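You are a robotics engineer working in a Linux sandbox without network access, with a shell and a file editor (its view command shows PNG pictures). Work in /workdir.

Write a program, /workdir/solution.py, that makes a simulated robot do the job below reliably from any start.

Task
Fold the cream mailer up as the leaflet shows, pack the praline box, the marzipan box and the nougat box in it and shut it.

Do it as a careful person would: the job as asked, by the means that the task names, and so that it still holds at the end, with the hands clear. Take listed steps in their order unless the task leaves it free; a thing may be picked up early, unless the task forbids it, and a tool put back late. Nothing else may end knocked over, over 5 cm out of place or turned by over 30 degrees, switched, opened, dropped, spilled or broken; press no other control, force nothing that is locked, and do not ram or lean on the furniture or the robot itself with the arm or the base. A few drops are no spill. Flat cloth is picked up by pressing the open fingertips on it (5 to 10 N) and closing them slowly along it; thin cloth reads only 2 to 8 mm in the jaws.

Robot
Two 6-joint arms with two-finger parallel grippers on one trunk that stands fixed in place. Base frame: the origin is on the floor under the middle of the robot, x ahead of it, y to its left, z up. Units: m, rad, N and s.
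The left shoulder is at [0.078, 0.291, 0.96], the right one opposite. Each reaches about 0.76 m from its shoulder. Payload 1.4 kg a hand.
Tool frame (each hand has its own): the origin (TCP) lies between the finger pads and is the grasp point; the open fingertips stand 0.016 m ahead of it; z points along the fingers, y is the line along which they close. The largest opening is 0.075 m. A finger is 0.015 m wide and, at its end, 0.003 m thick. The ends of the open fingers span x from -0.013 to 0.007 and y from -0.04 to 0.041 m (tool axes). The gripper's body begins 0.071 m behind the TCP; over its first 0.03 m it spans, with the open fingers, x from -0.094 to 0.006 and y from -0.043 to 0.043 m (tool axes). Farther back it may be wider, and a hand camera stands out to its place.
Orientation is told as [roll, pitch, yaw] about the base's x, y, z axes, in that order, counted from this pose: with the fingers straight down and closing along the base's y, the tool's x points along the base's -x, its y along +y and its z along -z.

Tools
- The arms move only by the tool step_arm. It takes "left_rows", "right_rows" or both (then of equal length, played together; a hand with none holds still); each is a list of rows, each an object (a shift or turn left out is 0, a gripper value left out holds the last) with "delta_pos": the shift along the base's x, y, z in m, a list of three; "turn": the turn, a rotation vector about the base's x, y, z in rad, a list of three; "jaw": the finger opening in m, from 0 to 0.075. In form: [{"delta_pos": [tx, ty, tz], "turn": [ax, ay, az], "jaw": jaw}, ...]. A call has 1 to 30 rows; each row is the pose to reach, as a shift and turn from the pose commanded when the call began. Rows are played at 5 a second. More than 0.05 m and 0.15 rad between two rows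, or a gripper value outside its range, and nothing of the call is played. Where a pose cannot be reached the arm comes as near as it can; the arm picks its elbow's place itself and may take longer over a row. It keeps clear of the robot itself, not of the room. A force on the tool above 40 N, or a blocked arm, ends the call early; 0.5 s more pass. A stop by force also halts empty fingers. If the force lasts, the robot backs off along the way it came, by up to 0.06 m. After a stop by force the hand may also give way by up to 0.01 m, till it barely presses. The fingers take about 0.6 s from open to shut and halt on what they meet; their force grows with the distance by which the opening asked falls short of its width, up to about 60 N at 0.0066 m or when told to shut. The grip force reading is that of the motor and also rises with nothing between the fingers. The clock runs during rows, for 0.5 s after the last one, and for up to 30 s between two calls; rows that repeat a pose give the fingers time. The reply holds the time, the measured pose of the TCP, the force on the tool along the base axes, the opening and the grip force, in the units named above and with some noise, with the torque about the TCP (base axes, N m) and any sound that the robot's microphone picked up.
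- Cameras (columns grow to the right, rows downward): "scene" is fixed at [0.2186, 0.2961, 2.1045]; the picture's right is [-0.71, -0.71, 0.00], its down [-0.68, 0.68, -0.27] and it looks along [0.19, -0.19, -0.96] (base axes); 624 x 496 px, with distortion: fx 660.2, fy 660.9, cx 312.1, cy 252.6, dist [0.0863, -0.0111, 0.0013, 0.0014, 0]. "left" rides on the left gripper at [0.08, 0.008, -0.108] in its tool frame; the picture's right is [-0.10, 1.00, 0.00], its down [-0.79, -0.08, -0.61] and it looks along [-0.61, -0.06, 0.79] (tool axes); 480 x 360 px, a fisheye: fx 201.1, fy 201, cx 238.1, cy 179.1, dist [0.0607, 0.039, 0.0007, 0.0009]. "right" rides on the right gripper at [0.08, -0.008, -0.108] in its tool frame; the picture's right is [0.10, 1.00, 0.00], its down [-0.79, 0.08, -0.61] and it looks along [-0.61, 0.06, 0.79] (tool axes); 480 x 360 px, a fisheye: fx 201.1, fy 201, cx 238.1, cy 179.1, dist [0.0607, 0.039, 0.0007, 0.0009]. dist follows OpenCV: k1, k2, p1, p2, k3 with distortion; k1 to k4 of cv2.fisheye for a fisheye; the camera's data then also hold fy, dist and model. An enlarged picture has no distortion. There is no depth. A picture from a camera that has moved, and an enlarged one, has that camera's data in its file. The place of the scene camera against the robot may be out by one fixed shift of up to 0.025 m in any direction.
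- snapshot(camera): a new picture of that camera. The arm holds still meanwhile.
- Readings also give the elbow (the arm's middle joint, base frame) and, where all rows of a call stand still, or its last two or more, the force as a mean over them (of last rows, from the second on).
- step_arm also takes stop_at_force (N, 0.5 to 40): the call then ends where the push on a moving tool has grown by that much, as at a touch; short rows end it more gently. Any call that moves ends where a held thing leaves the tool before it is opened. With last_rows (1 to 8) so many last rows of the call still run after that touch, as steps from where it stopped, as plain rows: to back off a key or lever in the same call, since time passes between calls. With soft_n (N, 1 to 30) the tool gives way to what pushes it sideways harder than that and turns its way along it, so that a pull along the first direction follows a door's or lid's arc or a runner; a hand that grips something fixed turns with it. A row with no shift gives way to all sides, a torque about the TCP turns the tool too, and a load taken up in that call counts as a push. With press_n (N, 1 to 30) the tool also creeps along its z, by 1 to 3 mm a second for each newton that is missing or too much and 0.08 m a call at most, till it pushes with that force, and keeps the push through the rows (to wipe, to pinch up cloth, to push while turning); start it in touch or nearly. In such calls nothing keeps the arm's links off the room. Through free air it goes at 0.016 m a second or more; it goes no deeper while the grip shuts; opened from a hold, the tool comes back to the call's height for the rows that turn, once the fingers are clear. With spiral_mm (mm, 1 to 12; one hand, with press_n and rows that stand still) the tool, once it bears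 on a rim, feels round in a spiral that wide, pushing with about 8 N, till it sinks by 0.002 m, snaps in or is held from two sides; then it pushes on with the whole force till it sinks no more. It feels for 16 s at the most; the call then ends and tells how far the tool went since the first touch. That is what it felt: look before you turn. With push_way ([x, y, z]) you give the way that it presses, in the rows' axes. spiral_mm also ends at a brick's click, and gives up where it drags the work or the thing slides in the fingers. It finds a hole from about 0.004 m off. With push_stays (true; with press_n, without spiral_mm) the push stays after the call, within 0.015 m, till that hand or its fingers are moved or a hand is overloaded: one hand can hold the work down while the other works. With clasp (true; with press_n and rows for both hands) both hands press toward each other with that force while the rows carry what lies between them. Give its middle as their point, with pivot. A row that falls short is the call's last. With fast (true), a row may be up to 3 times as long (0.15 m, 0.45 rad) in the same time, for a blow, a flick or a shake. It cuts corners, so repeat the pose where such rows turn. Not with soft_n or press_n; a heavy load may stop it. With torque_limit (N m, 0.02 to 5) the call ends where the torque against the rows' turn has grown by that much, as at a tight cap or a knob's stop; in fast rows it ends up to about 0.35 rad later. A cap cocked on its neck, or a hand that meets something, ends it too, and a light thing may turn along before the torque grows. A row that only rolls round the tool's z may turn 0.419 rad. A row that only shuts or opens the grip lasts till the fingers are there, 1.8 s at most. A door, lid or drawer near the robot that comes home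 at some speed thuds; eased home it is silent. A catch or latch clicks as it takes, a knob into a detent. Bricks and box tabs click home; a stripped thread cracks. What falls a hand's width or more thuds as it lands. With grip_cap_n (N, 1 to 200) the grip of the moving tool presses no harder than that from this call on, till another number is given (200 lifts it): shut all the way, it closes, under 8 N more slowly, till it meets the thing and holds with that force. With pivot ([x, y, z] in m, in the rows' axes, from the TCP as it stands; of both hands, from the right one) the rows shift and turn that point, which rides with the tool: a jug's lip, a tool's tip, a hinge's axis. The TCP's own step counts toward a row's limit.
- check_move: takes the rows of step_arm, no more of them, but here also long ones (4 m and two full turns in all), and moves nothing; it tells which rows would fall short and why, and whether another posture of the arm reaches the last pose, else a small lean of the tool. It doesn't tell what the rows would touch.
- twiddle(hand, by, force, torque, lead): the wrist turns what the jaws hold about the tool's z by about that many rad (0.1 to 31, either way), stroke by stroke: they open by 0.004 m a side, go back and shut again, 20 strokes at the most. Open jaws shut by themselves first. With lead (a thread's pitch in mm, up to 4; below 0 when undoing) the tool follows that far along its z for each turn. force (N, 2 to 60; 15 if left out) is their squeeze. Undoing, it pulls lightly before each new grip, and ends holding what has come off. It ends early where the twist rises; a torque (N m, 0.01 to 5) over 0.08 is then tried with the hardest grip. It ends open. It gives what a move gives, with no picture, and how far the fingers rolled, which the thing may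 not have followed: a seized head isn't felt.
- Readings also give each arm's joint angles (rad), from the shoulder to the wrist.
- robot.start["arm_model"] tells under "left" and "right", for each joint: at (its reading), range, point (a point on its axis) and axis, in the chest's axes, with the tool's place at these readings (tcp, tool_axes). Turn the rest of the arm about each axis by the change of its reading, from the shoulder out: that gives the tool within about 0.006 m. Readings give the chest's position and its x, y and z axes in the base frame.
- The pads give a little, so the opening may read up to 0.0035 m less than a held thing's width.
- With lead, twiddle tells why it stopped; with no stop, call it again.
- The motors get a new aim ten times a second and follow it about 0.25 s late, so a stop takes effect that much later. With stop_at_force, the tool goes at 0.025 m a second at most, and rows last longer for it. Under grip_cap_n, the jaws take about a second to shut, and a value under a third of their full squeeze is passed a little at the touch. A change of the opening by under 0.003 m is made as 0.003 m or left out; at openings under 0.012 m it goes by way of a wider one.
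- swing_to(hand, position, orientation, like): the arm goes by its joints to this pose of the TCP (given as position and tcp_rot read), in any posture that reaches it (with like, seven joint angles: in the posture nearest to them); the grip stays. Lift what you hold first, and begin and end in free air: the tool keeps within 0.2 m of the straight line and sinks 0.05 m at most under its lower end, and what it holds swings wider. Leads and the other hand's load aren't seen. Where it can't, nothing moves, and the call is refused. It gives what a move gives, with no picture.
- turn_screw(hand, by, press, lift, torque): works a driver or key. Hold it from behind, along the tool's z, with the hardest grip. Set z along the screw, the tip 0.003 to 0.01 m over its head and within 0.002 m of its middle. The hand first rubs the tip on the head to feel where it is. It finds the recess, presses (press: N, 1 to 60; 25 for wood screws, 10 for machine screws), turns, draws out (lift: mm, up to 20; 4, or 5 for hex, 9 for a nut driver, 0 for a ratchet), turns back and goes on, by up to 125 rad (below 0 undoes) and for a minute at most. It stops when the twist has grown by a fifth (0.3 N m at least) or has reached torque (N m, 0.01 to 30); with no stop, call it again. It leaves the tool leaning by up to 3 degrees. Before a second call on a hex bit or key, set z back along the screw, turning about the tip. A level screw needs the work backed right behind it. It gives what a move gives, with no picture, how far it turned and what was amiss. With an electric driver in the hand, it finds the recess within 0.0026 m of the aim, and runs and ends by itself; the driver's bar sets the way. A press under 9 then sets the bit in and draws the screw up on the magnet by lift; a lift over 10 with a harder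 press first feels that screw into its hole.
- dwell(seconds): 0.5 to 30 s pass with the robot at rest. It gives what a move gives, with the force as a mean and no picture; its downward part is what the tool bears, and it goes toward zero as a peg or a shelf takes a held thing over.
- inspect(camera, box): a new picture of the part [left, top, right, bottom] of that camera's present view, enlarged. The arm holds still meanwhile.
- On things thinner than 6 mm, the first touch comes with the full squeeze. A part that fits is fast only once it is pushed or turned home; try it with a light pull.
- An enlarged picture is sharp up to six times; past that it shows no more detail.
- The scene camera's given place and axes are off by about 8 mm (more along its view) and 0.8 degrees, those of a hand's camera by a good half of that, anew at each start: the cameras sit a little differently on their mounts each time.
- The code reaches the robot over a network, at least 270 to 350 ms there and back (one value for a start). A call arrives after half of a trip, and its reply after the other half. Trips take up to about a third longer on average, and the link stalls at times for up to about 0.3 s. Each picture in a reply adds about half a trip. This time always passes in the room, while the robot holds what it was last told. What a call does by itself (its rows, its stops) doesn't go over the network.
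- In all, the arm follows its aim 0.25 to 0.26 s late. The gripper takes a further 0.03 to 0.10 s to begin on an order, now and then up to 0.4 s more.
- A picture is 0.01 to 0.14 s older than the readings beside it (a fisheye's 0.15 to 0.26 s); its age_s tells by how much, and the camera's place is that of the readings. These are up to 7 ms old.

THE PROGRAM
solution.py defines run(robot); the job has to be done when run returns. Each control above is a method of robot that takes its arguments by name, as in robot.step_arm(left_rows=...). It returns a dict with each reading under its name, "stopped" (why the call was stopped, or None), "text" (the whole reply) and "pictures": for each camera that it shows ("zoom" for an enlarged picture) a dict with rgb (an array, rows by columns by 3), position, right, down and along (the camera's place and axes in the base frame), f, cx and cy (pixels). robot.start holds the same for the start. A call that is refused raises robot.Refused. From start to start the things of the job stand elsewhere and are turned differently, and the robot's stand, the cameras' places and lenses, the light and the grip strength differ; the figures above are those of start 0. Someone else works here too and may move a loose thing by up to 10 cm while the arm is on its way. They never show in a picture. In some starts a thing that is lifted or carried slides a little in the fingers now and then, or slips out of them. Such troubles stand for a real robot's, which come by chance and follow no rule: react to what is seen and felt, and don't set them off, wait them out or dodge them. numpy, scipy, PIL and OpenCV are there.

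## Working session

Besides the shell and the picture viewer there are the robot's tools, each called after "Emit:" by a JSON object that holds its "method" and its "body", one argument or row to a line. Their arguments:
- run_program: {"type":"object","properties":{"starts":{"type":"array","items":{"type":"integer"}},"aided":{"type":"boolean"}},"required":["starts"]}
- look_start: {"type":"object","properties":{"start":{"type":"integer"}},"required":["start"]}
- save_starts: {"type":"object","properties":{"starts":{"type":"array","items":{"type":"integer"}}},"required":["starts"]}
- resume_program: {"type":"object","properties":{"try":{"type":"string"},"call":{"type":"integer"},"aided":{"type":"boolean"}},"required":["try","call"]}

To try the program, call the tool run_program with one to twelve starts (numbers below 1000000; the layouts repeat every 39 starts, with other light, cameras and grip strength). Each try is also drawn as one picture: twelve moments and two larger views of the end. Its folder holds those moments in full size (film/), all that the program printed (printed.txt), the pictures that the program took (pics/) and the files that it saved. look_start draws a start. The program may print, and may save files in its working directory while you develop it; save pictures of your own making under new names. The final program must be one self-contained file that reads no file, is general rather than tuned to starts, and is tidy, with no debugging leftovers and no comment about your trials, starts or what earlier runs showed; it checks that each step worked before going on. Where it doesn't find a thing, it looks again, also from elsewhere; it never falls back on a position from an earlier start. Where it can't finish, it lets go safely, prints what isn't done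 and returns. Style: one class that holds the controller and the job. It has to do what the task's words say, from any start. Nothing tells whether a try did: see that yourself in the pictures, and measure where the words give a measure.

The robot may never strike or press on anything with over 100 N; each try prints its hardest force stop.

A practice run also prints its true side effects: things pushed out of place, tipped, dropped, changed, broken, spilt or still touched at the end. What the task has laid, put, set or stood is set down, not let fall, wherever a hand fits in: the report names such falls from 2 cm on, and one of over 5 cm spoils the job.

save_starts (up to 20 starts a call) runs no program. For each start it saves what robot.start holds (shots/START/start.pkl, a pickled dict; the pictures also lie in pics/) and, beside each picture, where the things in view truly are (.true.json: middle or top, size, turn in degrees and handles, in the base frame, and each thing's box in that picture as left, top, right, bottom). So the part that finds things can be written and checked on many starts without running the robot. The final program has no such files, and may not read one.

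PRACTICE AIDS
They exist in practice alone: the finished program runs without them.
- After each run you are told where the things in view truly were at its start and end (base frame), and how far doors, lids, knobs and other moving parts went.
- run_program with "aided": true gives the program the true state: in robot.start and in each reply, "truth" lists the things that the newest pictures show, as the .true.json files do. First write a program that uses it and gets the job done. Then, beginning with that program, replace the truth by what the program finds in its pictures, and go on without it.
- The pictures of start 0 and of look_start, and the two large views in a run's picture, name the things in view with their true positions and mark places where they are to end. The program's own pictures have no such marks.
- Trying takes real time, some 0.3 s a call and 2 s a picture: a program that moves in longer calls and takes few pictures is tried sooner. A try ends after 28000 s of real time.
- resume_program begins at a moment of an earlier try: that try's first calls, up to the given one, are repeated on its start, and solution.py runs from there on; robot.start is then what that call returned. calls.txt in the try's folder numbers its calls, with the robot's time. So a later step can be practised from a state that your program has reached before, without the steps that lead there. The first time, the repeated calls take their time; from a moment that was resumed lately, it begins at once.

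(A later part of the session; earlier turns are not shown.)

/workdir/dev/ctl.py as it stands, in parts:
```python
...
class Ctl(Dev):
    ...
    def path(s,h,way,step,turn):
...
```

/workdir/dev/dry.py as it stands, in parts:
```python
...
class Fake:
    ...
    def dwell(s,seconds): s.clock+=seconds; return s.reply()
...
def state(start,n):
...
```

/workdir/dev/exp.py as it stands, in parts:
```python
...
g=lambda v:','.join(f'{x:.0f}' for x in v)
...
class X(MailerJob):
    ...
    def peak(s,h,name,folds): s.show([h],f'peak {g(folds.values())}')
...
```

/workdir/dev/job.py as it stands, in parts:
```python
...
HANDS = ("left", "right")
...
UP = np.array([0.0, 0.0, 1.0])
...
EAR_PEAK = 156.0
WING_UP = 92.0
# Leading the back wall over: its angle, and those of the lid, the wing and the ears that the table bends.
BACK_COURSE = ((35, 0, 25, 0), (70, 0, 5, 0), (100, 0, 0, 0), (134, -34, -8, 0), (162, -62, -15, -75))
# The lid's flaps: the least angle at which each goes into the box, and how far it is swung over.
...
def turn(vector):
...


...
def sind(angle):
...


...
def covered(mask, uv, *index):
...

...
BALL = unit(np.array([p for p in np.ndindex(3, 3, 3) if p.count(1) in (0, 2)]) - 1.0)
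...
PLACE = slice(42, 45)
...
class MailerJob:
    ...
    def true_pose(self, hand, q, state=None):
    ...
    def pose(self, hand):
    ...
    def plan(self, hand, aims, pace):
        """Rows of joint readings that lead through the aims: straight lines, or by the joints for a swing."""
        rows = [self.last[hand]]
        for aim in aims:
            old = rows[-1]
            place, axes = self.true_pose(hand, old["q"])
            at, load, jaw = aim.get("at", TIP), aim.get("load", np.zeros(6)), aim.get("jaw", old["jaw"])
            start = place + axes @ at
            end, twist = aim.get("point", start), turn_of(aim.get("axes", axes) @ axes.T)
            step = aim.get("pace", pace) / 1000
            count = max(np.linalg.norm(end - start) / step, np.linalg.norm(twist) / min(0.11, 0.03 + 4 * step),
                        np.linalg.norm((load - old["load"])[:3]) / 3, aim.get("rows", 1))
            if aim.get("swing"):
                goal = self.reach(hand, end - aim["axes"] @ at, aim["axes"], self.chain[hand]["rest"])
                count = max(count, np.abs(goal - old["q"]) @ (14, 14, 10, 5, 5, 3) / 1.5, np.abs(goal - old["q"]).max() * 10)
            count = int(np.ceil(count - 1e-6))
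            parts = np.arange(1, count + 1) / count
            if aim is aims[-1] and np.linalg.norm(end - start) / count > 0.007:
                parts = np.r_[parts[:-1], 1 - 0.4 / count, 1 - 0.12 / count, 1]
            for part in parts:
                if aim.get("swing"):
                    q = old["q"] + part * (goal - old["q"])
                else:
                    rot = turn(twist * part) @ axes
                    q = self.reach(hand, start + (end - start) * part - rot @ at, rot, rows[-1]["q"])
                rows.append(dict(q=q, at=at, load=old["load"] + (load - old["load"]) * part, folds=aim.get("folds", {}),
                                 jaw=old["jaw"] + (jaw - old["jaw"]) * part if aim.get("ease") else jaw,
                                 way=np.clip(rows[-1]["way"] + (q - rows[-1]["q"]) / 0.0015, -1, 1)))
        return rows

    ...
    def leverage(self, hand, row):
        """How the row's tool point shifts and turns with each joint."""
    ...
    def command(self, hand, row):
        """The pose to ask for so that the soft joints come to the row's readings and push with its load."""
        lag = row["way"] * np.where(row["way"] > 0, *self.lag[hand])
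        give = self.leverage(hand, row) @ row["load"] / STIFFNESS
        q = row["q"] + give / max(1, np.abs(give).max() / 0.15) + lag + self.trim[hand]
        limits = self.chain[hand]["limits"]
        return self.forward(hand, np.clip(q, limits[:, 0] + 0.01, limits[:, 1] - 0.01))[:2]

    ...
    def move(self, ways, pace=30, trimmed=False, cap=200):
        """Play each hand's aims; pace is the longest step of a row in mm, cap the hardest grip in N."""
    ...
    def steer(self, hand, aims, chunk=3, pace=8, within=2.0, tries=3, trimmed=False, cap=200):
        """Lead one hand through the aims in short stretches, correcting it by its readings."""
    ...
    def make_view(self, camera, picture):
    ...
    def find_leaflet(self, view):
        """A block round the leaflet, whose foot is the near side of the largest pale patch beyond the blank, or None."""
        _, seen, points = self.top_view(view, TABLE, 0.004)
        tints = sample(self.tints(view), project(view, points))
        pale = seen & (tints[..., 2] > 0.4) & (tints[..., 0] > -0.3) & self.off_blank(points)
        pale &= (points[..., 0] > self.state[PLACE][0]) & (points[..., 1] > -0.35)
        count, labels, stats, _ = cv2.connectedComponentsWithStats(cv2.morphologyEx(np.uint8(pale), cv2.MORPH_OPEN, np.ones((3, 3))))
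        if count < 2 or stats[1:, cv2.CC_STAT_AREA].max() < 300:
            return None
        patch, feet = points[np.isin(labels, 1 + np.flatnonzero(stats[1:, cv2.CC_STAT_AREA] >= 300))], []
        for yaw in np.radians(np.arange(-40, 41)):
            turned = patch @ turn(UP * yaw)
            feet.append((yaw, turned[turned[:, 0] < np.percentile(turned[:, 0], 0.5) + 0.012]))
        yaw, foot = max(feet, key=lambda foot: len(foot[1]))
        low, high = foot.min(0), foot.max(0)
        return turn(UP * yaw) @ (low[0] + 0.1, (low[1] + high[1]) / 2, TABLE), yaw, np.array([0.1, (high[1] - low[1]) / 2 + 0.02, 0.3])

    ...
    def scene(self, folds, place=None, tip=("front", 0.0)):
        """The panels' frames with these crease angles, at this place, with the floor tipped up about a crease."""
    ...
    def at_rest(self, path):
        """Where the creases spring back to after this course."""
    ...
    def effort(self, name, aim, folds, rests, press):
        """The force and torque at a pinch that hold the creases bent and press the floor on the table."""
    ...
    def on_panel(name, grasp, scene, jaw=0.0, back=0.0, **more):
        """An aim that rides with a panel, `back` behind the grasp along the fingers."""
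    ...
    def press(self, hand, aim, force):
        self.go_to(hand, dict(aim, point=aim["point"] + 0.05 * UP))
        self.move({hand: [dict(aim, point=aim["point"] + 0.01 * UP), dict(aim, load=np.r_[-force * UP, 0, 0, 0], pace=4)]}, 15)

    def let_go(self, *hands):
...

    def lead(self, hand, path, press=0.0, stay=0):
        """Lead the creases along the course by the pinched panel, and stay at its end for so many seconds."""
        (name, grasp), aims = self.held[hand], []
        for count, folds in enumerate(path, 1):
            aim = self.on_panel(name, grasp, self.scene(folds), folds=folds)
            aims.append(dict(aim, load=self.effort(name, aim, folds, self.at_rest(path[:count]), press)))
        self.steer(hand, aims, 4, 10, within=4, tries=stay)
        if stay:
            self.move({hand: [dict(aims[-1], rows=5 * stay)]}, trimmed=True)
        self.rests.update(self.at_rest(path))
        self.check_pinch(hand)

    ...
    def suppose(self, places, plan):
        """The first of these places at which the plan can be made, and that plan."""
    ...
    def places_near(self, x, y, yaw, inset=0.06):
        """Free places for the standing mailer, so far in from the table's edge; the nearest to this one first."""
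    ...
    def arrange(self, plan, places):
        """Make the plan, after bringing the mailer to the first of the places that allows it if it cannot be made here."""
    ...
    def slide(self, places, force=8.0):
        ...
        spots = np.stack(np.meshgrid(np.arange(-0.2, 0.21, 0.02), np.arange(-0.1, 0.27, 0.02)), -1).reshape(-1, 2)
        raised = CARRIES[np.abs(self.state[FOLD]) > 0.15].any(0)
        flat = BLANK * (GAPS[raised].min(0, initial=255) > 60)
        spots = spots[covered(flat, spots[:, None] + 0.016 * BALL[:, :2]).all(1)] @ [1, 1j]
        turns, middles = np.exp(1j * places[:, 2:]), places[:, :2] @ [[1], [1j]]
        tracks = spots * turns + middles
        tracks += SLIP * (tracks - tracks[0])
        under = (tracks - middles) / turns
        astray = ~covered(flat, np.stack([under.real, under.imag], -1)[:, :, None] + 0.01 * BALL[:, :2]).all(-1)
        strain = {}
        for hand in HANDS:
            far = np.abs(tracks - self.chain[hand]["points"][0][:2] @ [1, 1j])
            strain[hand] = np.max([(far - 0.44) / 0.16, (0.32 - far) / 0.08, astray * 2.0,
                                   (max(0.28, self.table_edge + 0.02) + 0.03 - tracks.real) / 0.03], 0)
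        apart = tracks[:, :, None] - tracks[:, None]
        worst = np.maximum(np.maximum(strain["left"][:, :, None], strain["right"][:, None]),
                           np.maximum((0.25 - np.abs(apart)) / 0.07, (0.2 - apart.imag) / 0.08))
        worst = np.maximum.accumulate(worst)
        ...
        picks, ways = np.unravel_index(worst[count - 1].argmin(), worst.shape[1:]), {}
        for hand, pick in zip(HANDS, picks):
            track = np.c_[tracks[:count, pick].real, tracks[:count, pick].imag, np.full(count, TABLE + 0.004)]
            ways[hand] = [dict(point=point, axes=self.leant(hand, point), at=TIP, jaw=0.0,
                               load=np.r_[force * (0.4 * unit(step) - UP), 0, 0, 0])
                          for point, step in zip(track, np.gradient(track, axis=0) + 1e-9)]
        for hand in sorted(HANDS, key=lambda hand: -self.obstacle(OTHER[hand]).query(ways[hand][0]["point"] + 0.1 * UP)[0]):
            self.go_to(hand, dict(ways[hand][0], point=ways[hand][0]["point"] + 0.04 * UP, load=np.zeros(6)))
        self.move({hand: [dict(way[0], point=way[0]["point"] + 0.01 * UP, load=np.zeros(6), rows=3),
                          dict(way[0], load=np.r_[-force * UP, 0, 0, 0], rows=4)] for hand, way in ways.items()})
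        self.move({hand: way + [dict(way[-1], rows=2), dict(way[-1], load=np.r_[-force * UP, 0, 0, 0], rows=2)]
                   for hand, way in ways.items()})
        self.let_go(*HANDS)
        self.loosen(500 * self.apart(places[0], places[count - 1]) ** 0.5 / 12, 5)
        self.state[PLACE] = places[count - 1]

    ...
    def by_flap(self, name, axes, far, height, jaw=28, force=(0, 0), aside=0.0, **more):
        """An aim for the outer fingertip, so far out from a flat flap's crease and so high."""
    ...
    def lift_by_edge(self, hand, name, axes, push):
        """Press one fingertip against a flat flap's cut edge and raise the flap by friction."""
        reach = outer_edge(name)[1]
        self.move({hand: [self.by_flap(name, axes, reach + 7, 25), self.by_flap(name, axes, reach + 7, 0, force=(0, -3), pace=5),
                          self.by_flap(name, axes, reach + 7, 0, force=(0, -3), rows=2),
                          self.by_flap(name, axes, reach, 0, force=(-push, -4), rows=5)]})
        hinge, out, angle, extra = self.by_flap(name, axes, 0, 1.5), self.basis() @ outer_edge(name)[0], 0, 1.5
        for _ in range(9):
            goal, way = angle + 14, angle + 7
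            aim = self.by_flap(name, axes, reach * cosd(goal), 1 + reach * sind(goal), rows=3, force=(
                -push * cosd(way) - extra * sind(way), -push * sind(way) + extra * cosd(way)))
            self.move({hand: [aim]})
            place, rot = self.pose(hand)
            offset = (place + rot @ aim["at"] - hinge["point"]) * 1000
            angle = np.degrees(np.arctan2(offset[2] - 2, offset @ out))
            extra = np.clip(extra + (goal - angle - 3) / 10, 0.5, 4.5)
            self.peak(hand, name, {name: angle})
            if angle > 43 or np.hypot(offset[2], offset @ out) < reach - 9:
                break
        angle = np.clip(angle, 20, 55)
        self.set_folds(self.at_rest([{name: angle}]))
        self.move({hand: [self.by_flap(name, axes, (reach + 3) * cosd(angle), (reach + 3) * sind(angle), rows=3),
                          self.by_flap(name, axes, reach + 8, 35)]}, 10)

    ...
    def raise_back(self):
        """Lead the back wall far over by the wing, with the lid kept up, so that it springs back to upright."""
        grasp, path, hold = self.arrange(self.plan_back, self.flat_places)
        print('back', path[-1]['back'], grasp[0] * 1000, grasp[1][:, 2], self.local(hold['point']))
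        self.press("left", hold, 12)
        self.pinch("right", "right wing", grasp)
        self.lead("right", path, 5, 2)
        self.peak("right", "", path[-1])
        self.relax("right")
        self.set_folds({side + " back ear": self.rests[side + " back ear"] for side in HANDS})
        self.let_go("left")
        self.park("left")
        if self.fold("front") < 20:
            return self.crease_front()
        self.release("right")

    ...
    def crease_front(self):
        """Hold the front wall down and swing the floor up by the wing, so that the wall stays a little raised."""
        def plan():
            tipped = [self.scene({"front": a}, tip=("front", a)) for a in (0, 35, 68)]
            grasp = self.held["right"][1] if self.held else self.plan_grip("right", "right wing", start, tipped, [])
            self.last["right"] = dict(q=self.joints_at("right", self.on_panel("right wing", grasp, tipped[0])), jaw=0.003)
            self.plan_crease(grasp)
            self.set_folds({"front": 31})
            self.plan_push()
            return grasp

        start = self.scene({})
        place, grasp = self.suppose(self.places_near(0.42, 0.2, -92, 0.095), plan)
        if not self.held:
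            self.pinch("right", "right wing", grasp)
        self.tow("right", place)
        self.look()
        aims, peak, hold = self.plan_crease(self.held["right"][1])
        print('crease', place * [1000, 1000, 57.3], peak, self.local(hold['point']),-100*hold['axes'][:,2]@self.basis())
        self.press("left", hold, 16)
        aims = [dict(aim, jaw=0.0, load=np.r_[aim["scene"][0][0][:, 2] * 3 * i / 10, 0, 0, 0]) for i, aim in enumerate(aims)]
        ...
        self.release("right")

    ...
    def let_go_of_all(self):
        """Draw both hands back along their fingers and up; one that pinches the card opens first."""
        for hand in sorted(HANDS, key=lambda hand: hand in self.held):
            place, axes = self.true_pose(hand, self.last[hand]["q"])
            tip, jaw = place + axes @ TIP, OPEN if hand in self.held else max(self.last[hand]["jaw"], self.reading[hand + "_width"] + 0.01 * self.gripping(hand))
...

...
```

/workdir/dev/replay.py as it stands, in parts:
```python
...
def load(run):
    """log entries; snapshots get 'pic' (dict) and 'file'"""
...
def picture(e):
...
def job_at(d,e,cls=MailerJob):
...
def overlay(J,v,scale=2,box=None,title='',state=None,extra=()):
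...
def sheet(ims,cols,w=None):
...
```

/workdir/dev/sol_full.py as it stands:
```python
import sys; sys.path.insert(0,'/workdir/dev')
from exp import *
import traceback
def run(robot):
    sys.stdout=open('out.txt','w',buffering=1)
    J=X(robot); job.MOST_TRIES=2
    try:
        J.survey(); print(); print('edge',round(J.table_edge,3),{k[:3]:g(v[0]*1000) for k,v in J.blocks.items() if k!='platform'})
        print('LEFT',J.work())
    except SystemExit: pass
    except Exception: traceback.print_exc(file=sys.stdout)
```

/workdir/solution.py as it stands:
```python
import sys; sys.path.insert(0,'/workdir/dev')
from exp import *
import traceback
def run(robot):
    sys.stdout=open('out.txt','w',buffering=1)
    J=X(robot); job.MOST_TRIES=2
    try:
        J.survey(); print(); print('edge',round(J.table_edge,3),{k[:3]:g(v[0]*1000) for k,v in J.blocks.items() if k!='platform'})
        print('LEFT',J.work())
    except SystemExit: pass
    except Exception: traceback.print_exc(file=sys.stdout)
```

```bash
cd /workdir; cat dev/replay.py; python3 - <<'E'
import pickle
L=pickle.load(open('dev/layouts.pkl','rb'))
print(type(L)); k=19; x=L[k]; print(x.keys() if hasattr(x,'keys') else x)
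E
cat runs/053_start19/out.txt | head -20
```

```text
import sys,json; sys.path.insert(0,'/workdir/dev')
from exp import *
from PIL import Image
def load(run):
    """log entries; snapshots get 'pic' (dict) and 'file'"""
    d=glob.glob(f'/workdir/runs/{run}*')[0]; L=readlog(d+'/log.pkl'); files=[f for f in sorted(glob.glob(d+'/pics/*.png')) if not f.split('/')[-1].startswith('000')]
    shots=[e for e in L if e['name'] in('snapshot','inspect')]; files=files[len(files)-len(shots):]
    for e,f in zip(shots,files):
        e['file']=f; e['cam']=f[:-4].split('_')[-1]
    return d,L
def picture(e):
    p=json.load(open(e['file'][:-4]+'.json')); p['rgb']=np.array(Image.open(e['file']).convert('RGB')); return p
def job_at(d,e,cls=MailerJob):
    J=cls.__new__(cls); J.__dict__.update(e['all'] if 'all' in e else pickle.load(open(sorted(glob.glob(d+'/*.pkl')+glob.glob('/workdir/runs/*_'+d.split('_')[-1]+'/*.pkl'),key=lambda f:'log.pkl' in f)[0],'rb')))
    J.state=e['state'].copy(); J.lens=e['lens']; J.last=e['last']; J.reading=e['reading']; J.T=e['T']; J.blocks=J.blocks if isinstance(J.blocks,dict) else {}
    if e['cov'] is not None: J.cov=e['cov'].astype(float)
    return J
def overlay(J,v,scale=2,box=None,title='',state=None,extra=()):
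    im=cv2.resize(v['rgb'],None,fx=scale,fy=scale,interpolation=cv2.INTER_CUBIC); rots,shifts=J.frames(state)
    pts=J.edges_in_sight(v,J.state if state is None else state)[1]
    if 'free' in v: im=np.uint8(im*(.6+.4*cv2.resize(v['free'],im.shape[1::-1]))[...,None])
    def dot(P,c):
        for x,y in (project(v,P)+.5)*scale-.5:
            if 0<=x<im.shape[1] and 0<=y<im.shape[0]: cv2.circle(im,(int(x*16),int(y*16)),14,c,-1,cv2.LINE_AA,4)
    dot(pts,(255,0,0))
    if v.get('hand'):
        h=v['hand']; R=v['axes']@J.lens[h][1].T; p=v['place']-R@J.lens[h][0]; w=v['jaw']*500
        F=np.array([(6.5,s*(w+np.interp(z,(-40,-11,16),(18.6,6.6,1.9))),z) for s in(1,-1) for z in range(16,-41,-4)])/1000; dot(p+F@R.T,(0,255,0))
    for P,c in extra: dot(P,c)
    if box: im=im[box[1]*scale:box[3]*scale,box[0]*scale:box[2]*scale]
    im=np.ascontiguousarray(im); cv2.putText(im,title,(4,14),0,.5,(255,255,0),1,cv2.LINE_AA); return im
def sheet(ims,cols,w=None):
    if w: ims=[cv2.resize(i,(w,int(i.shape[0]*w/i.shape[1])),interpolation=cv2.INTER_AREA) for i in ims]
    H=max(i.shape[0] for i in ims); W=max(i.shape[1] for i in ims); o=np.zeros((H*-(-len(ims)//cols),W*cols,3),np.uint8)
    for k,i in enumerate(ims): o[k//cols*H:k//cols*H+i.shape[0],k%cols*W:k%cols*W+i.shape[1]]=i
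    Image.fromarray(o).save('/tmp/m.png')
<class 'dict'>
dict_keys(['cream mailer', 'praline box', 'cream mailer inside', 'marzipan box', 'nougat box', 'cream mailer left front ear', 'cream mailer left outer wall', 'cream mailer left wall top', 'cream mailer front wall', 'cream mailer left inner wall', 'cream mailer left back ear', 'cream mailer right front ear', 'cream mailer back wall', 'cream mailer right outer wall', 'cream mailer left lid wing', 'cream mailer right wall top'])
blank 0.69 465,-20,-60 blank 0.71 465,-20,-60 left 6 seat 1.0 0.12/0.44 0.24/0.91 0.28/0.93 0.18/0.91 0.43/0.95 0.17/0.91 0.26/0.90 
blank 0.71 465,-20,-60 blank 0.44 460,-15,-64 right 6 seat 1.0 0.53/0.89 0.44/0.87 0.38/0.91 0.22/0.94 0.29/0.86 0.29/0.87 
0.27/0.90   tight way right 309.0
pra 0.78/0.39 mar 0.85/0.57 nou 0.81/0.83 #42 rl fit78 438,0,-62 e-6,5,1

edge 0.28 {'lea': '535,-253,720', 'pra': '536,-395,739', 'mar': '519,-332,738', 'nou': '494,-259,738', 'boa': '516,-327,725'}
== #42 92s raising the wing
  tight way right 1302.0
Setback in raising the wing: stopped in row 18 (left hand): the force on the tool passed its limit at 40 N (the readings are from after the stop); the commanded pose is now the measured one.
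  tight way right 397.0
#58 lr fit27 376,130,-86 e56,-125,25
#62 lr fit81 376,130,-86 e-7,4,-0
== #62 162s raising the wing
#72 lr fit88 359,204,-113 e-8,4,1
wing [ 17.2 -24.1  95.5] [ 17.  -34.   92.5] hold [-50. 181.   4.] 10.000000000000012
#76 r fit97 359,204,-113 e-9,4,1
#78 peak 9 230s r=129,179,11 e=-3,-2,-3 r=2 F=-4.7,-1.2,7.0 w=28  ['stops so far: 1, the hardest at 40 N'] | 359,204,-113 RLW=5
#79 peak 16 232s r=128,179,18 e=-1,-2,-4 r=1 F=-5.1,-1.2,6.1 w=28  ['stops so far: 1, the hardest at 40 N'] | 359,204,-113 RLW=14
#80 peak 26 234s r=125,178,27 e=-0,-3,-2 r=1 F=-6.0,-0.6,3.4 w=28  ['stops so far: 1, the hardest at 40 N'] | 359,204,-113 RLW=25
#81 peak 30 235s r=123,178,30 e=4,-3,-7 r=1 F=-5.6,-1.0,3.8 w=28  ['stops so far: 1, the hardest at 40 N'] | 359,204,-113 RLW=28
```

```bash
cd /workdir; cat > /tmp/leaf.py <<'E'
import sys; sys.path.insert(0,'/workdir/dev')
from replay import *
ims=[]
for run in sys.argv[1:]:
    d,L=load(run); S=[e for e in L if e['name']=='snapshot' and e['cam']=='left' and e['call']<45]
    # the lookout with lean 35
    for e in S:
        J=job_at(d,e,X); p,R=J.pose('left')
        if np.linalg.norm((p+R@TIP)[:2]-(0.4,0.17))<0.02 and abs(R[2,2]+0.82)<0.05: break
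    nxt=[x for x in L if x['call']>e['call']][0]; J.table_edge=nxt['all']['table_edge']
    v=J.make_view('left',picture(e)); b=J.find_leaflet(v); print(run,e['call'],J.table_edge,b and (g(b[0]*1000),round(np.degrees(b[1])),g(b[2]*1000)))
    ex=[]
    if b: ex=[(np.array([b[0]+turn(UP*b[1])@(-b[2][0],t*b[2][1],0) for t in np.linspace(-1,1,30)]),(0,0,255))]
    ims.append(overlay(J,v,1,extra=ex,title=run))
sheet(ims,3)
E
python3 /tmp/leaf.py 053_start19 053_start0 053_start12
```

```text
053_start19 34 0.2800000000000002 ('535,-253,720', 24, '100,63,300')
053_start0 34 0.2800000000000002 ('861,182,720', -13, '100,235,300')
053_start12 34 0.2840000000000002 ('857,233,720', 15, '100,233,300')
```

View /tmp/m.png

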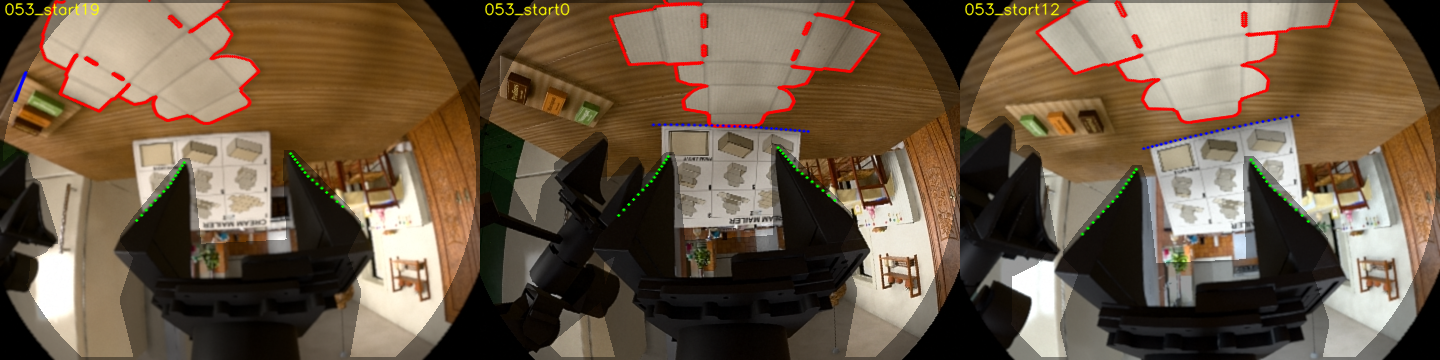

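```bash
cd /workdir; cp dev/job.py dev/job_ctx12.py; python3 - <<'E'
p='dev/job.py'; s=open(p).read()
def rep(a,b):
    global s
    assert s.count(a)==1,(s.count(a),a); s=s.replace(a,b)
rep('''        pale &= (points[..., 0] > self.state[PLACE][0]) & (points[..., 1] > -0.35)
''','''        pale &= (points[..., 0] > self.table_edge + 0.3) & (points[..., 1] > -0.2)
''')
rep('''        if count < 2 or stats[1:, cv2.CC_STAT_AREA].max() < 300:
            return None
        patch, feet = points[np.isin(labels, 1 + np.flatnonzero(stats[1:, cv2.CC_STAT_AREA] >= 300))], []
''','''        areas = stats[1:, cv2.CC_STAT_AREA]
        if areas.max(initial=0) < 300:
            return None
        patch, feet = points[np.isin(labels, 1 + np.flatnonzero(areas >= areas.max() / 3))], []
''')
rep("        count, labels, stats, _ = cv2.connectedComponentsWithStats(cv2.morphologyEx(np.uint8(pale)","        _, labels, stats, _ = cv2.connectedComponentsWithStats(cv2.morphologyEx(np.uint8(pale)")
rep('''        self.move({hand: [dict(aim, point=aim["point"] + 0.01 * UP), dict(aim, load=np.r_[-force * UP, 0, 0, 0], pace=4)]}, 15)
''','''        self.move({hand: self.landing(aim, force)}, 15)

    @staticmethod
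    def landing(aim, force):
        """Aims that set the fingertips down first and only then bear on them."""
        on = dict(aim, point=aim["point"] - 0.003 * UP, load=np.zeros(6))
        return [dict(on, point=aim["point"] + 0.01 * UP), dict(on, pace=4), dict(on, rows=2), dict(aim, load=np.r_[-force * UP, 0, 0, 0], rows=2)]
''')
rep('''        self.move({hand: [dict(way[0], point=way[0]["point"] + 0.01 * UP, load=np.zeros(6), rows=3),
                          dict(way[0], load=np.r_[-force * UP, 0, 0, 0], rows=4)] for hand, way in ways.items()})
''','''        self.move({hand: self.landing(way[0], force) for hand, way in ways.items()}, 15)
''')
rep('''        astray = ~covered(flat, np.stack([under.real, under.imag], -1)[:, :, None] + 0.01 * BALL[:, :2]).all(-1)
''','''        doubt = 0.01 + 0.12 * np.abs(tracks - tracks[0])[..., None, None]
        astray = ~covered(flat, np.stack([under.real, under.imag], -1)[:, :, None] + doubt * BALL[:, :2]).all(-1)
''')
rep('''    def lead(self, hand, path, press=0.0, stay=0):
        """Lead the creases along the course by the pinched panel, and stay at its end for so many seconds."""
        (name, grasp), aims = self.held[hand], []
        for count, folds in enumerate(path, 1):
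            aim = self.on_panel(name, grasp, self.scene(folds), folds=folds)
            aims.append(dict(aim, load=self.effort(name, aim, folds, self.at_rest(path[:count]), press)))
        self.steer(hand, aims, 4, 10, within=4, tries=stay)
        if stay:
            self.move({hand: [dict(aims[-1], rows=5 * stay)]}, trimmed=True)
        self.rests.update(self.at_rest(path))
''','''    def lead(self, hand, path, press=0.0, stay=0, heave=lambda folds: 0.0):
        """Lead the creases along the course by the pinched panel, and stay at its end for so many seconds.

        press is the force on the floor, heave gives a downward force that the creases take on top of their own."""
        (name, grasp), aims = self.held[hand], []
        for count, folds in enumerate(path, 1):
            aim = self.on_panel(name, grasp, self.scene(folds), folds=folds)
            aims.append(dict(aim, load=self.effort(name, aim, folds, self.at_rest(path[:count]), press) - heave(folds) * np.r_[UP, 0, 0, 0]))
        self.move({hand: aims + [dict(aims[-1], rows=2 + 5 * stay)]}, 10)
        self.rests.update(self.at_rest(path))
''')
rep('''        self.lead("right", path, 5, 2)
        self.peak("right", "", path[-1])
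''','''        self.lead("right", path, 5, 1, lambda folds: np.interp(folds["back"], (126, 136), (0, 12)))
        self.peak("right", "", path[-1])
        for heave in (16, 20):
            if self.pose("right")[0][2] - self.true_pose("right", self.last["right"]["q"])[0][2] > 0.005:
                self.lead("right", path[-1:], 5, 1, lambda folds: heave)
                self.peak("right", "", path[-1])
        self.robot.dwell(seconds=4)
''')
rep('''        start = self.scene({})
        place, grasp = self.suppose(self.places_near(0.42, 0.2, -92, 0.095), plan)
        if not self.held:
''','''        def plan_from_here():
            start = self.scene({})
            return self.suppose(self.places_near(0.42, 0.2, -92, 0.095), lambda: plan(start))

        place, grasp = plan_from_here() if self.held else self.arrange(plan_from_here, lambda: self.places_near(0.42, 0.2, -92, 0.095))
        if not self.held:
''')
rep('''        def plan():
            tipped = [self.scene({"front": a}''','''        def plan(start):
            tipped = [self.scene({"front": a}''')
rep('''        """Draw both hands back along their fingers and up; one that pinches the card opens first."""
        for hand in sorted(HANDS, key=lambda hand: hand in self.held):
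''','''        """Draw both hands back along their fingers and up; one that pinches the card opens and goes first."""
        for hand in sorted(HANDS, key=lambda hand: hand not in self.held):
''')
rep('''        q = row["q"] + give / max(1, np.abs(give).max() / 0.15) + lag + self.trim[hand]
''','''        excess = max(1, np.abs(give).max() / 0.15, np.linalg.norm(give @ self.leverage(hand, row)[:, :3]) / row.get("most", 1))
        q = row["q"] + give / excess + lag + self.trim[hand]
''')
rep('''folds=aim.get("folds", {}),
''','''folds=aim.get("folds", {}),
                                 most=aim.get("most", 1),
''')
rep('''                          self.by_flap(name, axes, reach, 0, force=(-push, -4), rows=5)]})''','''                          self.by_flap(name, axes, reach, 0, force=(-push, -4), rows=5, most=FARTHEST_PUSH)]})''')
rep('''1 + reach * sind(goal), rows=3, force=(''','''1 + reach * sind(goal), rows=3, most=FARTHEST_PUSH, force=(''')
rep('''WING_UP = 92.0
''','''WING_UP = 92.0
FARTHEST_PUSH = 0.068
''')
open(p,'w').write(s)
E
python3 /tmp/leaf.py 053_start19 053_start0 053_start12; cat dev/dryall.py; grep -n "dwell" dev/dry.py; grep -h "wing \[" /tmp/out/*.txt | cut -c1-45 | sort | uniq -c
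```

```text
053_start19 34 0.2800000000000002 ('854,30,720', -5, '100,231,300')
053_start0 34 0.2800000000000002 ('861,182,720', -13, '100,235,300')
053_start12 34 0.2840000000000002 ('857,233,720', 15, '100,233,300')
import sys; sys.path.insert(0,'/workdir/dev')
from dry import *
import cProfile, pstats
"""dryall.py START [step-number] [check] [prof]"""
start=int(sys.argv[1]); F=install(start,'check' in sys.argv); os.makedirs('/tmp/dry',exist_ok=True); os.chdir('/tmp/dry')
job.MOST_TRIES=1
if 'v' in sys.argv: verbose()
J=X(F); t0=time.process_time(); n=0
def note(s,d):
    global n; n+=1
    pickle.dump({k:v for k,v in s.__dict__.items() if k!='robot'},open(f'/tmp/dry/s{start}_{n}.pkl','wb'))
    print(f"== {n} {d} sim {F.clock:.0f} cpu {time.process_time()-t0:.0f} at {g(s.state[PLACE]*[1000,1000,57.3])}",flush=True)
X.note=note
if len(sys.argv)>2 and sys.argv[2].isdigit(): J.__dict__.update(pickle.load(open(f'/tmp/dry/s{start}_{sys.argv[2]}.pkl','rb'))); n=int(sys.argv[2])-1
else: J.survey()
pr=cProfile.Profile()
if 'prof' in sys.argv: pr.enable()
print('LEFT:',J.work(),f'sim {F.clock:.0f} cpu {time.process_time()-t0:.0f}')
if 'prof' in sys.argv: pr.disable(); pstats.Stats(pr).strip_dirs().sort_stats('cumtime').print_stats(32)
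48:    def dwell(s,seconds): s.clock+=seconds; return s.reply()
      1 wing [ 17.  -34.   92.5] [ 17.  -34.   92.5] 
      1 wing [ 17.  -34.   92.5] [ 22.9 -52.5  82. ] 
      1 wing [ 17.  -34.   92.5] [ 24.  -24.   94.1] 
      8 wing [ 17.2 -24.1  95.5] [ 17.  -34.   92.5] 
      4 wing [ 17.2 -24.1  95.5] [ 17.2 -24.1  95.5] 
```

```bash
cd /workdir; export OMP_NUM_THREADS=1; (python3 dev/dryall.py 12 > /tmp/out/12.txt 2>&1 &) ; python3 dev/dryall.py 5 > /tmp/out/5.txt 2>&1; sleep 5; grep -h "==\|LEFT\|Setb\|Err" /tmp/out/12.txt /tmp/out/5.txt | cut -c1-150; cp dev/sol_full.py solution.py
```

```text
== 1 raising the wing sim 12 cpu 0 at 421,167,-84
== 2 raising the back wall sim 99 cpu 8 at 355,200,-113
== 3 raising the front wall sim 199 cpu 14 at 420,200,-92
== 4 folding the right side sim 254 cpu 15 at 420,200,-92
== 5 folding the left side sim 397 cpu 22 at 420,200,-92
== 6 packing the praline box sim 538 cpu 27 at 420,200,-92
== 7 packing the marzipan box sim 617 cpu 29 at 380,90,-90
== 8 packing the nougat box sim 667 cpu 29 at 380,90,-90
== 9 folding the tuck sim 716 cpu 29 at 380,90,-90
== 10 folding the right wing sim 830 cpu 43 at 380,130,-90
== 11 shutting the lid sim 888 cpu 47 at 380,130,-90
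LEFT: None sim 945 cpu 47
== 1 raising the wing sim 12 cpu 0 at 335,194,140
== 2 raising the back wall sim 136 cpu 11 at 321,200,-109
== 3 raising the front wall sim 242 cpu 17 at 420,160,-92
== 4 folding the right side sim 299 cpu 18 at 420,160,-92
== 5 folding the left side sim 443 cpu 26 at 420,160,-92
== 6 packing the praline box sim 576 cpu 31 at 420,160,-92
== 7 packing the marzipan box sim 632 cpu 31 at 420,160,-92
== 8 packing the nougat box sim 710 cpu 32 at 380,90,-90
== 9 folding the tuck sim 763 cpu 33 at 380,90,-90
== 10 folding the right wing sim 876 cpu 46 at 380,130,-90
== 11 shutting the lid sim 933 cpu 50 at 380,130,-90
LEFT: None sim 991 cpu 51
```

Emit:
{"method": "run_program", "body": {
  "starts": [12,0,19,5],
  "aided": true
}}

```text
start 12: the program ran to its end; ended at 296 s after 102 calls; force stops 1, the hardest at 40 N; side effects: none; picture: runs/056_start12/film.png
truly, at the start (base frame, m): cream mailer middle [0.421, 0.167, 0.721], turned -84.0 degrees; praline box middle [0.623, -0.085, 0.739], turned -102.0 degrees; cream mailer inside top [0.425, 0.168, 0.723], turned -84.0 degrees; marzipan box middle [0.607, -0.161, 0.738], turned -102.0 degrees; nougat box middle [0.59, -0.237, 0.738], turned -102.0 degrees; cream mailer front wall middle [0.336, 0.158, 0.721], turned to 0.0 degrees (shut 90.0, open 0.0); cream mailer right front ear middle [0.348, 0.05, 0.721], turned to -0.0 degrees (shut 90.0, open 0.0); cream mailer right outer wall middle [0.433, 0.048, 0.721], turned to -0.0 degrees (shut 90.0, open 0.0); cream mailer left front ear middle [0.326, 0.267, 0.721], turned to -0.0 degrees (shut 90.0, open 0.0); cream mailer right wall top middle [0.437, 0.013, 0.721], turned to 0.0 degrees (shut 90.0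, open 0.0); cream mailer right inner wall middle [0.441, -0.021, 0.721], turned to 0.0 degrees (shut 90.0, open 0.0); cream mailer left outer wall middle [0.408, 0.287, 0.721], turned to -0.0 degrees (shut 90.0, open 0.0); cream mailer back wall middle [0.506, 0.176, 0.721], turned to -0.0 degrees (shut 90.0, open 0.0); cream mailer right back ear middle [0.516, 0.068, 0.721], turned to 0.0 degrees (shut 90.0, open 0.0); cream mailer left wall top middle [0.405, 0.321, 0.721], turned to 0.0 degrees (shut 90.0, open 0.0); cream mailer left back ear middle [0.493, 0.284, 0.721], turned to 0.0 degrees (shut 90.0, open 0.0)
truly, at the end (base frame, m): cream mailer middle [0.348, 0.202, 0.722], turned -118.0 degrees; praline box middle [0.623, -0.085, 0.739], turned -102.0 degrees; cream mailer inside top [0.352, 0.2, 0.723], turned -118.0 degrees; marzipan box middle [0.607, -0.161, 0.738], turned -102.0 degrees; nougat box middle [0.59, -0.237, 0.738], turned -102.0 degrees; cream mailer right lid wing middle [0.443, 0.042, 0.772], turned to 33.4 degrees (shut 90.0, open 0.0); cream mailer right back ear middle [0.37, 0.067, 0.731], turned to 0.0 degrees (shut 90.0, open 0.0); cream mailer left front ear middle [0.325, 0.337, 0.723], turned to 1.3 degrees (shut 90.0, open 0.0); cream mailer right wall top middle [0.275, 0.065, 0.722], turned to 0.1 degrees (shut 90.0, open 0.0); cream mailer right inner wall middle [0.259, 0.035, 0.722], turned to -0.1 degrees (shut 90.0, open 0.0); cream mailer right outer wall middle [0.292, 0.096, 0.722], turned to 0.4 degrees (shut 90.0, open 0.0); cream mailer left outer wall middle [0.404, 0.308, 0.722], turned to 0.2 degrees (shut 90.0, open 0.0); cream mailer left wall top middle [0.421, 0.339, 0.722], turned to 0.2 degrees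 (shut 90.0, open 0.0); cream mailer left inner wall middle [0.437, 0.369, 0.722], turned to 0.2 degrees (shut 90.0, open 0.0); cream mailer front wall middle [0.273, 0.242, 0.722], turned to 1.0 degrees (shut 90.0, open 0.0); cream mailer lid middle [0.492, 0.125, 0.759], turned to -0.2 degrees (shut 90.0, open 0.0)
truly, parts that move: cream mailer front wall turns from 90 (shut) to 0 (open) degrees: 0 at the start, 0 to 2.8 on the way, 1 at the end; cream mailer right front ear turns from 90 (shut) to 0 (open) degrees: -0 at the start, -0 to -0 on the way, 0 at the end; cream mailer right outer wall turns from 90 (shut) to 0 (open) degrees: -0 at the start, -0 to 0.4 on the way, 0.4 at the end; cream mailer left front ear turns from 90 (shut) to 0 (open) degrees: -0 at the start, -0 to 3 on the way, 1.3 at the end; cream mailer right wall top turns from 90 (shut) to 0 (open) degrees: 0 at the start, 0 to 0.2 on the way, 0.1 at the end; cream mailer right inner wall turns from 90 (shut) to 0 (open) degrees: 0 at the start, -0.1 to 0 on the way, -0.1 at the end; cream mailer left outer wall turns from 90 (shut) to 0 (open) degrees: -0 at the start, -0 to 2.9 on the way, 0.2 at the end; cream mailer back wall turns from 90 (shut) to 0 (open) degrees: -0 at the start, -0 to 52.9 on the way, 19.3 at the end

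start 0: the program ran to its end; ended at 229 s after 82 calls; force stops 0; side effects: none; picture: runs/056_start0/film.png
truly, at the start (base frame, m): cream mailer middle [0.488, 0.235, 0.721], turned -97.0 degrees; praline box middle [0.468, -0.24, 0.739], turned 34.0 degrees; cream mailer inside top [0.492, 0.234, 0.723], turned -97.0 degrees; marzipan box middle [0.532, -0.196, 0.738], turned 34.0 degrees; nougat box middle [0.597, -0.153, 0.738], turned 34.0 degrees; cream mailer right front ear middle [0.391, 0.138, 0.721], turned to -0.0 degrees (shut 90.0, open 0.0); cream mailer front wall middle [0.404, 0.246, 0.721], turned to 0.0 degrees (shut 90.0, open 0.0); cream mailer right outer wall middle [0.473, 0.116, 0.721], turned to -0.0 degrees (shut 90.0, open 0.0); cream mailer right wall top middle [0.468, 0.081, 0.721], turned to 0.0 degrees (shut 90.0, open 0.0); cream mailer right inner wall middle [0.464, 0.047, 0.721], turned to 0.0 degrees (shut 90.0, open 0.0); cream mailer left front ear middle [0.419, 0.353, 0.721], turned to -0.0 degrees (shut 90.0, open 0.0); cream mailer right back ear middle [0.558, 0.116, 0.721], turned to 0.0 degrees (shut 90.0, open 0.0); cream mailer left outer wall middle [0.504, 0.354, 0.721], turned to -0.0 degrees (shut 90.0, open 0.0); cream mailer back wall middle [0.573, 0.224, 0.721], turned to -0.0 degrees (shut 90.0, open 0.0); cream mailer left wall top middle [0.508, 0.388, 0.721], turned to 0.0 degrees (shut 90.0, open 0.0); treats board middle [0.532, -0.196, 0.725], turned 34.0 degrees
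truly, at the end (base frame, m): cream mailer middle [0.385, 0.204, 0.722], turned -105.0 degrees; praline box middle [0.468, -0.24, 0.739], turned 34.0 degrees; cream mailer inside top [0.389, 0.203, 0.723], turned -105.0 degrees; marzipan box middle [0.532, -0.196, 0.738], turned 34.0 degrees; nougat box middle [0.597, -0.153, 0.738], turned 34.0 degrees; cream mailer left wall top middle [0.424, 0.354, 0.722], turned to -0.0 degrees (shut 90.0, open 0.0); cream mailer left front ear middle [0.331, 0.33, 0.722], turned to 0.2 degrees (shut 90.0, open 0.0); cream mailer left outer wall middle [0.415, 0.32, 0.722], turned to 0.0 degrees (shut 90.0, open 0.0); cream mailer left inner wall middle [0.432, 0.387, 0.722], turned to 0.0 degrees (shut 90.0, open 0.0); cream mailer right wall top middle [0.346, 0.054, 0.722], turned to -0.0 degrees (shut 90.0, open 0.0); cream mailer right inner wall middle [0.337, 0.021, 0.722], turned to 0.0 degrees (shut 90.0, open 0.0); cream mailer right outer wall middle [0.354, 0.088, 0.722], turned to 0.0 degrees (shut 90.0, open 0.0); cream mailer right back ear middle [0.439, 0.077, 0.722], turned to 0.0 degrees (shut 90.0, open 0.0); cream mailer left back ear middle [0.493, 0.288, 0.722], turned to 0.0 degrees (shut 90.0, open 0.0); cream mailer right front ear middle [0.276, 0.12, 0.722], turned to 0.0 degrees (shut 90.0, open 0.0); cream mailer front wall middle [0.302, 0.225, 0.722], turned to 0.0 degrees (shut 90.0, open 0.0)
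truly, parts that move: cream mailer right front ear turns from 90 (shut) to 0 (open) degrees: -0 at the start, -0 to -0 on the way, 0 at the end; cream mailer front wall turns from 90 (shut) to 0 (open) degrees: 0 at the start, 0 to 0 on the way, 0 at the end; cream mailer right outer wall turns from 90 (shut) to 0 (open) degrees: -0 at the start, -0 to -0 on the way, 0 at the end; cream mailer right wall top turns from 90 (shut) to 0 (open) degrees: 0 at the start, 0 to 0.1 on the way, -0 at the end; cream mailer right inner wall turns from 90 (shut) to 0 (open) degrees: 0 at the start, 0 to 0.1 on the way, 0 at the end; cream mailer left front ear turns from 90 (shut) to 0 (open) degrees: -0 at the start, -0 to 0.2 on the way, 0.2 at the end; cream mailer right back ear turns from 90 (shut) to 0 (open) degrees: 0 at the start, 0 to 0 on the way, 0 at the end; cream mailer left outer wall turns from 90 (shut) to 0 (open) degrees: -0 at the start, -0 to -0 on the way, 0 at the end

start 19: the program ran to its end; ended at 162 s after 70 calls; force stops 0; side effects: none; picture: runs/056_start19/film.png
truly, at the start (base frame, m): cream mailer middle [0.438, 0.0, 0.721], turned -62.0 degrees; praline box middle [0.552, -0.409, 0.739], turned 108.0 degrees; cream mailer inside top [0.442, 0.002, 0.723], turned -62.0 degrees; marzipan box middle [0.528, -0.335, 0.738], turned 108.0 degrees; nougat box middle [0.503, -0.26, 0.738], turned 108.0 degrees; cream mailer left front ear middle [0.312, 0.056, 0.721], turned to -0.0 degrees (shut 90.0, open 0.0); cream mailer left outer wall middle [0.381, 0.106, 0.721], turned to -0.0 degrees (shut 90.0, open 0.0); cream mailer left wall top middle [0.365, 0.137, 0.721], turned to 0.0 degrees (shut 90.0, open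 0.0); cream mailer front wall middle [0.363, -0.04, 0.721], turned to 0.0 degrees (shut 90.0, open 0.0); cream mailer left inner wall middle [0.348, 0.167, 0.721], turned to 0.0 degrees (shut 90.0, open 0.0); cream mailer left back ear middle [0.461, 0.136, 0.721], turned to 0.0 degrees (shut 90.0, open 0.0); cream mailer right front ear middle [0.416, -0.135, 0.721], turned to -0.0 degrees (shut 90.0, open 0.0); cream mailer back wall middle [0.514, 0.041, 0.721], turned to -0.0 degrees (shut 90.0, open 0.0); cream mailer right outer wall middle [0.495, -0.105, 0.721], turned to -0.0 degrees (shut 90.0, open 0.0); cream mailer left lid wing middle [0.54, 0.169, 0.721], turned to 0.0 degrees (shut 90.0, open 0.0); cream mailer right wall top middle [0.512, -0.136, 0.721], turned to 0.0 degrees (shut 90.0, open 0.0)
truly, at the end (base frame, m): cream mailer middle [0.438, 0.0, 0.721], turned -62.0 degrees; praline box middle [0.552, -0.409, 0.739], turned 108.0 degrees; cream mailer inside top [0.442, 0.002, 0.723], turned -62.0 degrees; marzipan box middle [0.528, -0.335, 0.738], turned 108.0 degrees; nougat box middle [0.503, -0.26, 0.738], turned 108.0 degrees; cream mailer right front ear middle [0.416, -0.135, 0.721], turned to -0.0 degrees (shut 90.0, open 0.0); cream mailer left back ear middle [0.461, 0.136, 0.721], turned to 0.0 degrees (shut 90.0, open 0.0); cream mailer left wall top middle [0.365, 0.137, 0.721], turned to 0.0 degrees (shut 90.0, open 0.0); cream mailer left inner wall middle [0.348, 0.167, 0.721], turned to 0.0 degrees (shut 90.0, open 0.0); cream mailer left outer wall middle [0.381, 0.106, 0.721], turned to -0.0 degrees (shut 90.0, open 0.0); cream mailer right outer wall middle [0.495, -0.105, 0.721], turned to -0.0 degrees (shut 90.0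, open 0.0); cream mailer right wall top middle [0.512, -0.136, 0.721], turned to 0.0 degrees (shut 90.0, open 0.0); cream mailer left lid wing middle [0.54, 0.169, 0.721], turned to 0.0 degrees (shut 90.0, open 0.0); cream mailer right inner wall middle [0.528, -0.166, 0.721], turned to 0.0 degrees (shut 90.0, open 0.0); cream mailer front wall middle [0.363, -0.04, 0.721], turned to 0.0 degrees (shut 90.0, open 0.0); cream mailer back wall middle [0.514, 0.041, 0.721], turned to -0.0 degrees (shut 90.0, open 0.0)
truly, parts that move: cream mailer left front ear turns from 90 (shut) to 0 (open) degrees: -0 at the start, -0 to -0 on the way, -0 at the end; cream mailer left outer wall turns from 90 (shut) to 0 (open) degrees: -0 at the start, -0 to -0 on the way, -0 at the end; cream mailer left wall top turns from 90 (shut) to 0 (open) degrees: 0 at the start, 0 to 0 on the way, 0 at the end; cream mailer front wall turns from 90 (shut) to 0 (open) degrees: 0 at the start, 0 to 0 on the way, 0 at the end; cream mailer left inner wall turns from 90 (shut) to 0 (open) degrees: 0 at the start, 0 to 0 on the way, 0 at the end; cream mailer left back ear turns from 90 (shut) to 0 (open) degrees: 0 at the start, 0 to 0 on the way, 0 at the end; cream mailer right front ear turns from 90 (shut) to 0 (open) degrees: -0 at the start, -0 to -0 on the way, -0 at the end; cream mailer back wall turns from 90 (shut) to 0 (open) degrees: -0 at the start, -0 to -0 on the way, -0 at the end

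start 5: the program ran to its end; ended at 24 s after 12 calls; force stops 0; side effects: none; picture: runs/056_start5/film.png
truly, at the start (base frame, m): cream mailer middle [0.335, 0.194, 0.721], turned 140.0 degrees; praline box middle [0.362, -0.311, 0.739], turned 115.0 degrees; cream mailer inside top [0.333, 0.191, 0.723], turned 140.0 degrees; marzipan box middle [0.329, -0.24, 0.738], turned 115.0 degrees; nougat box middle [0.297, -0.169, 0.738], turned 115.0 degrees; treats board middle [0.329, -0.24, 0.725], turned 115.0 degrees; cream mailer back wall middle [0.28, 0.128, 0.721], turned to -0.0 degrees (shut 90.0, open 0.0); cream mailer left back ear middle [0.364, 0.059, 0.721], turned to 0.0 degrees (shut 90.0, open 0.0); cream mailer lid middle [0.226, 0.064, 0.721], turned to -0.0 degrees (shut 90.0, open 0.0); cream mailer left outer wall middle [0.427, 0.116, 0.721], turned to -0.0 degrees (shut 90.0, open 0.0); cream mailer left lid wing middle [0.303, -0.001, 0.721], turned to 0.0 degrees (shut 90.0, open 0.0); cream mailer left wall top middle [0.454, 0.094, 0.721], turned to 0.0 degrees (shut 90.0, open 0.0); cream mailer right back ear middle [0.198, 0.199, 0.721], turned to 0.0 degrees (shut 90.0, open 0.0); cream mailer front wall middle [0.39, 0.259, 0.721], turned to 0.0 degrees (shut 90.0, open 0.0); cream mailer right lid wing middle [0.149, 0.129, 0.721], turned to -0.0 degrees (shut 90.0, open 0.0); cream mailer left inner wall middle [0.48, 0.072, 0.721], turned to 0.0 degrees (shut 90.0, open 0.0)
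truly, at the end (base frame, m): cream mailer middle [0.335, 0.194, 0.721], turned 140.0 degrees; praline box middle [0.362, -0.311, 0.739], turned 115.0 degrees; cream mailer inside top [0.333, 0.191, 0.723], turned 140.0 degrees; marzipan box middle [0.329, -0.24, 0.738], turned 115.0 degrees; nougat box middle [0.297, -0.169, 0.738], turned 115.0 degrees; cream mailer right outer wall middle [0.244, 0.271, 0.721], turned to -0.0 degrees (shut 90.0, open 0.0); cream mailer right wall top middle [0.217, 0.293, 0.721], turned to -0.0 degrees (shut 90.0, open 0.0); cream mailer right back ear middle [0.198, 0.199, 0.721], turned to 0.0 degrees (shut 90.0, open 0.0); cream mailer right inner wall middle [0.191, 0.316, 0.721], turned to 0.0 degrees (shut 90.0, open 0.0); cream mailer right front ear middle [0.306, 0.328, 0.721], turned to -0.0 degrees (shut 90.0, open 0.0); cream mailer back wall middle [0.28, 0.128, 0.721], turned to -0.0 degrees (shut 90.0, open 0.0); cream mailer right lid wing middle [0.149, 0.129, 0.721], turned to -0.0 degrees (shut 90.0, open 0.0); cream mailer front wall middle [0.39, 0.259, 0.721], turned to 0.0 degrees (shut 90.0, open 0.0); cream mailer lid middle [0.226, 0.064, 0.721], turned to -0.0 degrees (shut 90.0, open 0.0); cream mailer left back ear middle [0.364, 0.059, 0.721], turned to 0.0 degrees (shut 90.0, open 0.0); cream mailer left outer wall middle [0.427, 0.116, 0.721], turned to -0.0 degrees (shut 90.0, open 0.0)
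truly, parts that move: cream mailer back wall turns from 90 (shut) to 0 (open) degrees: -0 at the start, -0 to -0 on the way, -0 at the end; cream mailer left back ear turns from 90 (shut) to 0 (open) degrees: 0 at the start, 0 to 0 on the way, 0 at the end; cream mailer lid turns from 90 (shut) to 0 (open) degrees: -0 at the start, -0 to -0 on the way, -0 at the end; cream mailer left outer wall turns from 90 (shut) to 0 (open) degrees: -0 at the start, -0 to -0 on the way, -0 at the end; cream mailer left lid wing turns from 90 (shut) to 0 (open) degrees: 0 at the start, 0 to 0 on the way, 0 at the end; cream mailer left wall top turns from 90 (shut) to 0 (open) degrees: 0 at the start, 0 to 0 on the way, 0 at the end; cream mailer right back ear turns from 90 (shut) to 0 (open) degrees: 0 at the start, 0 to 0 on the way, 0 at the end; cream mailer front wall turns from 90 (shut) to 0 (open) degrees: 0 at the start, 0 to 0 on the way, 0 at the end
```

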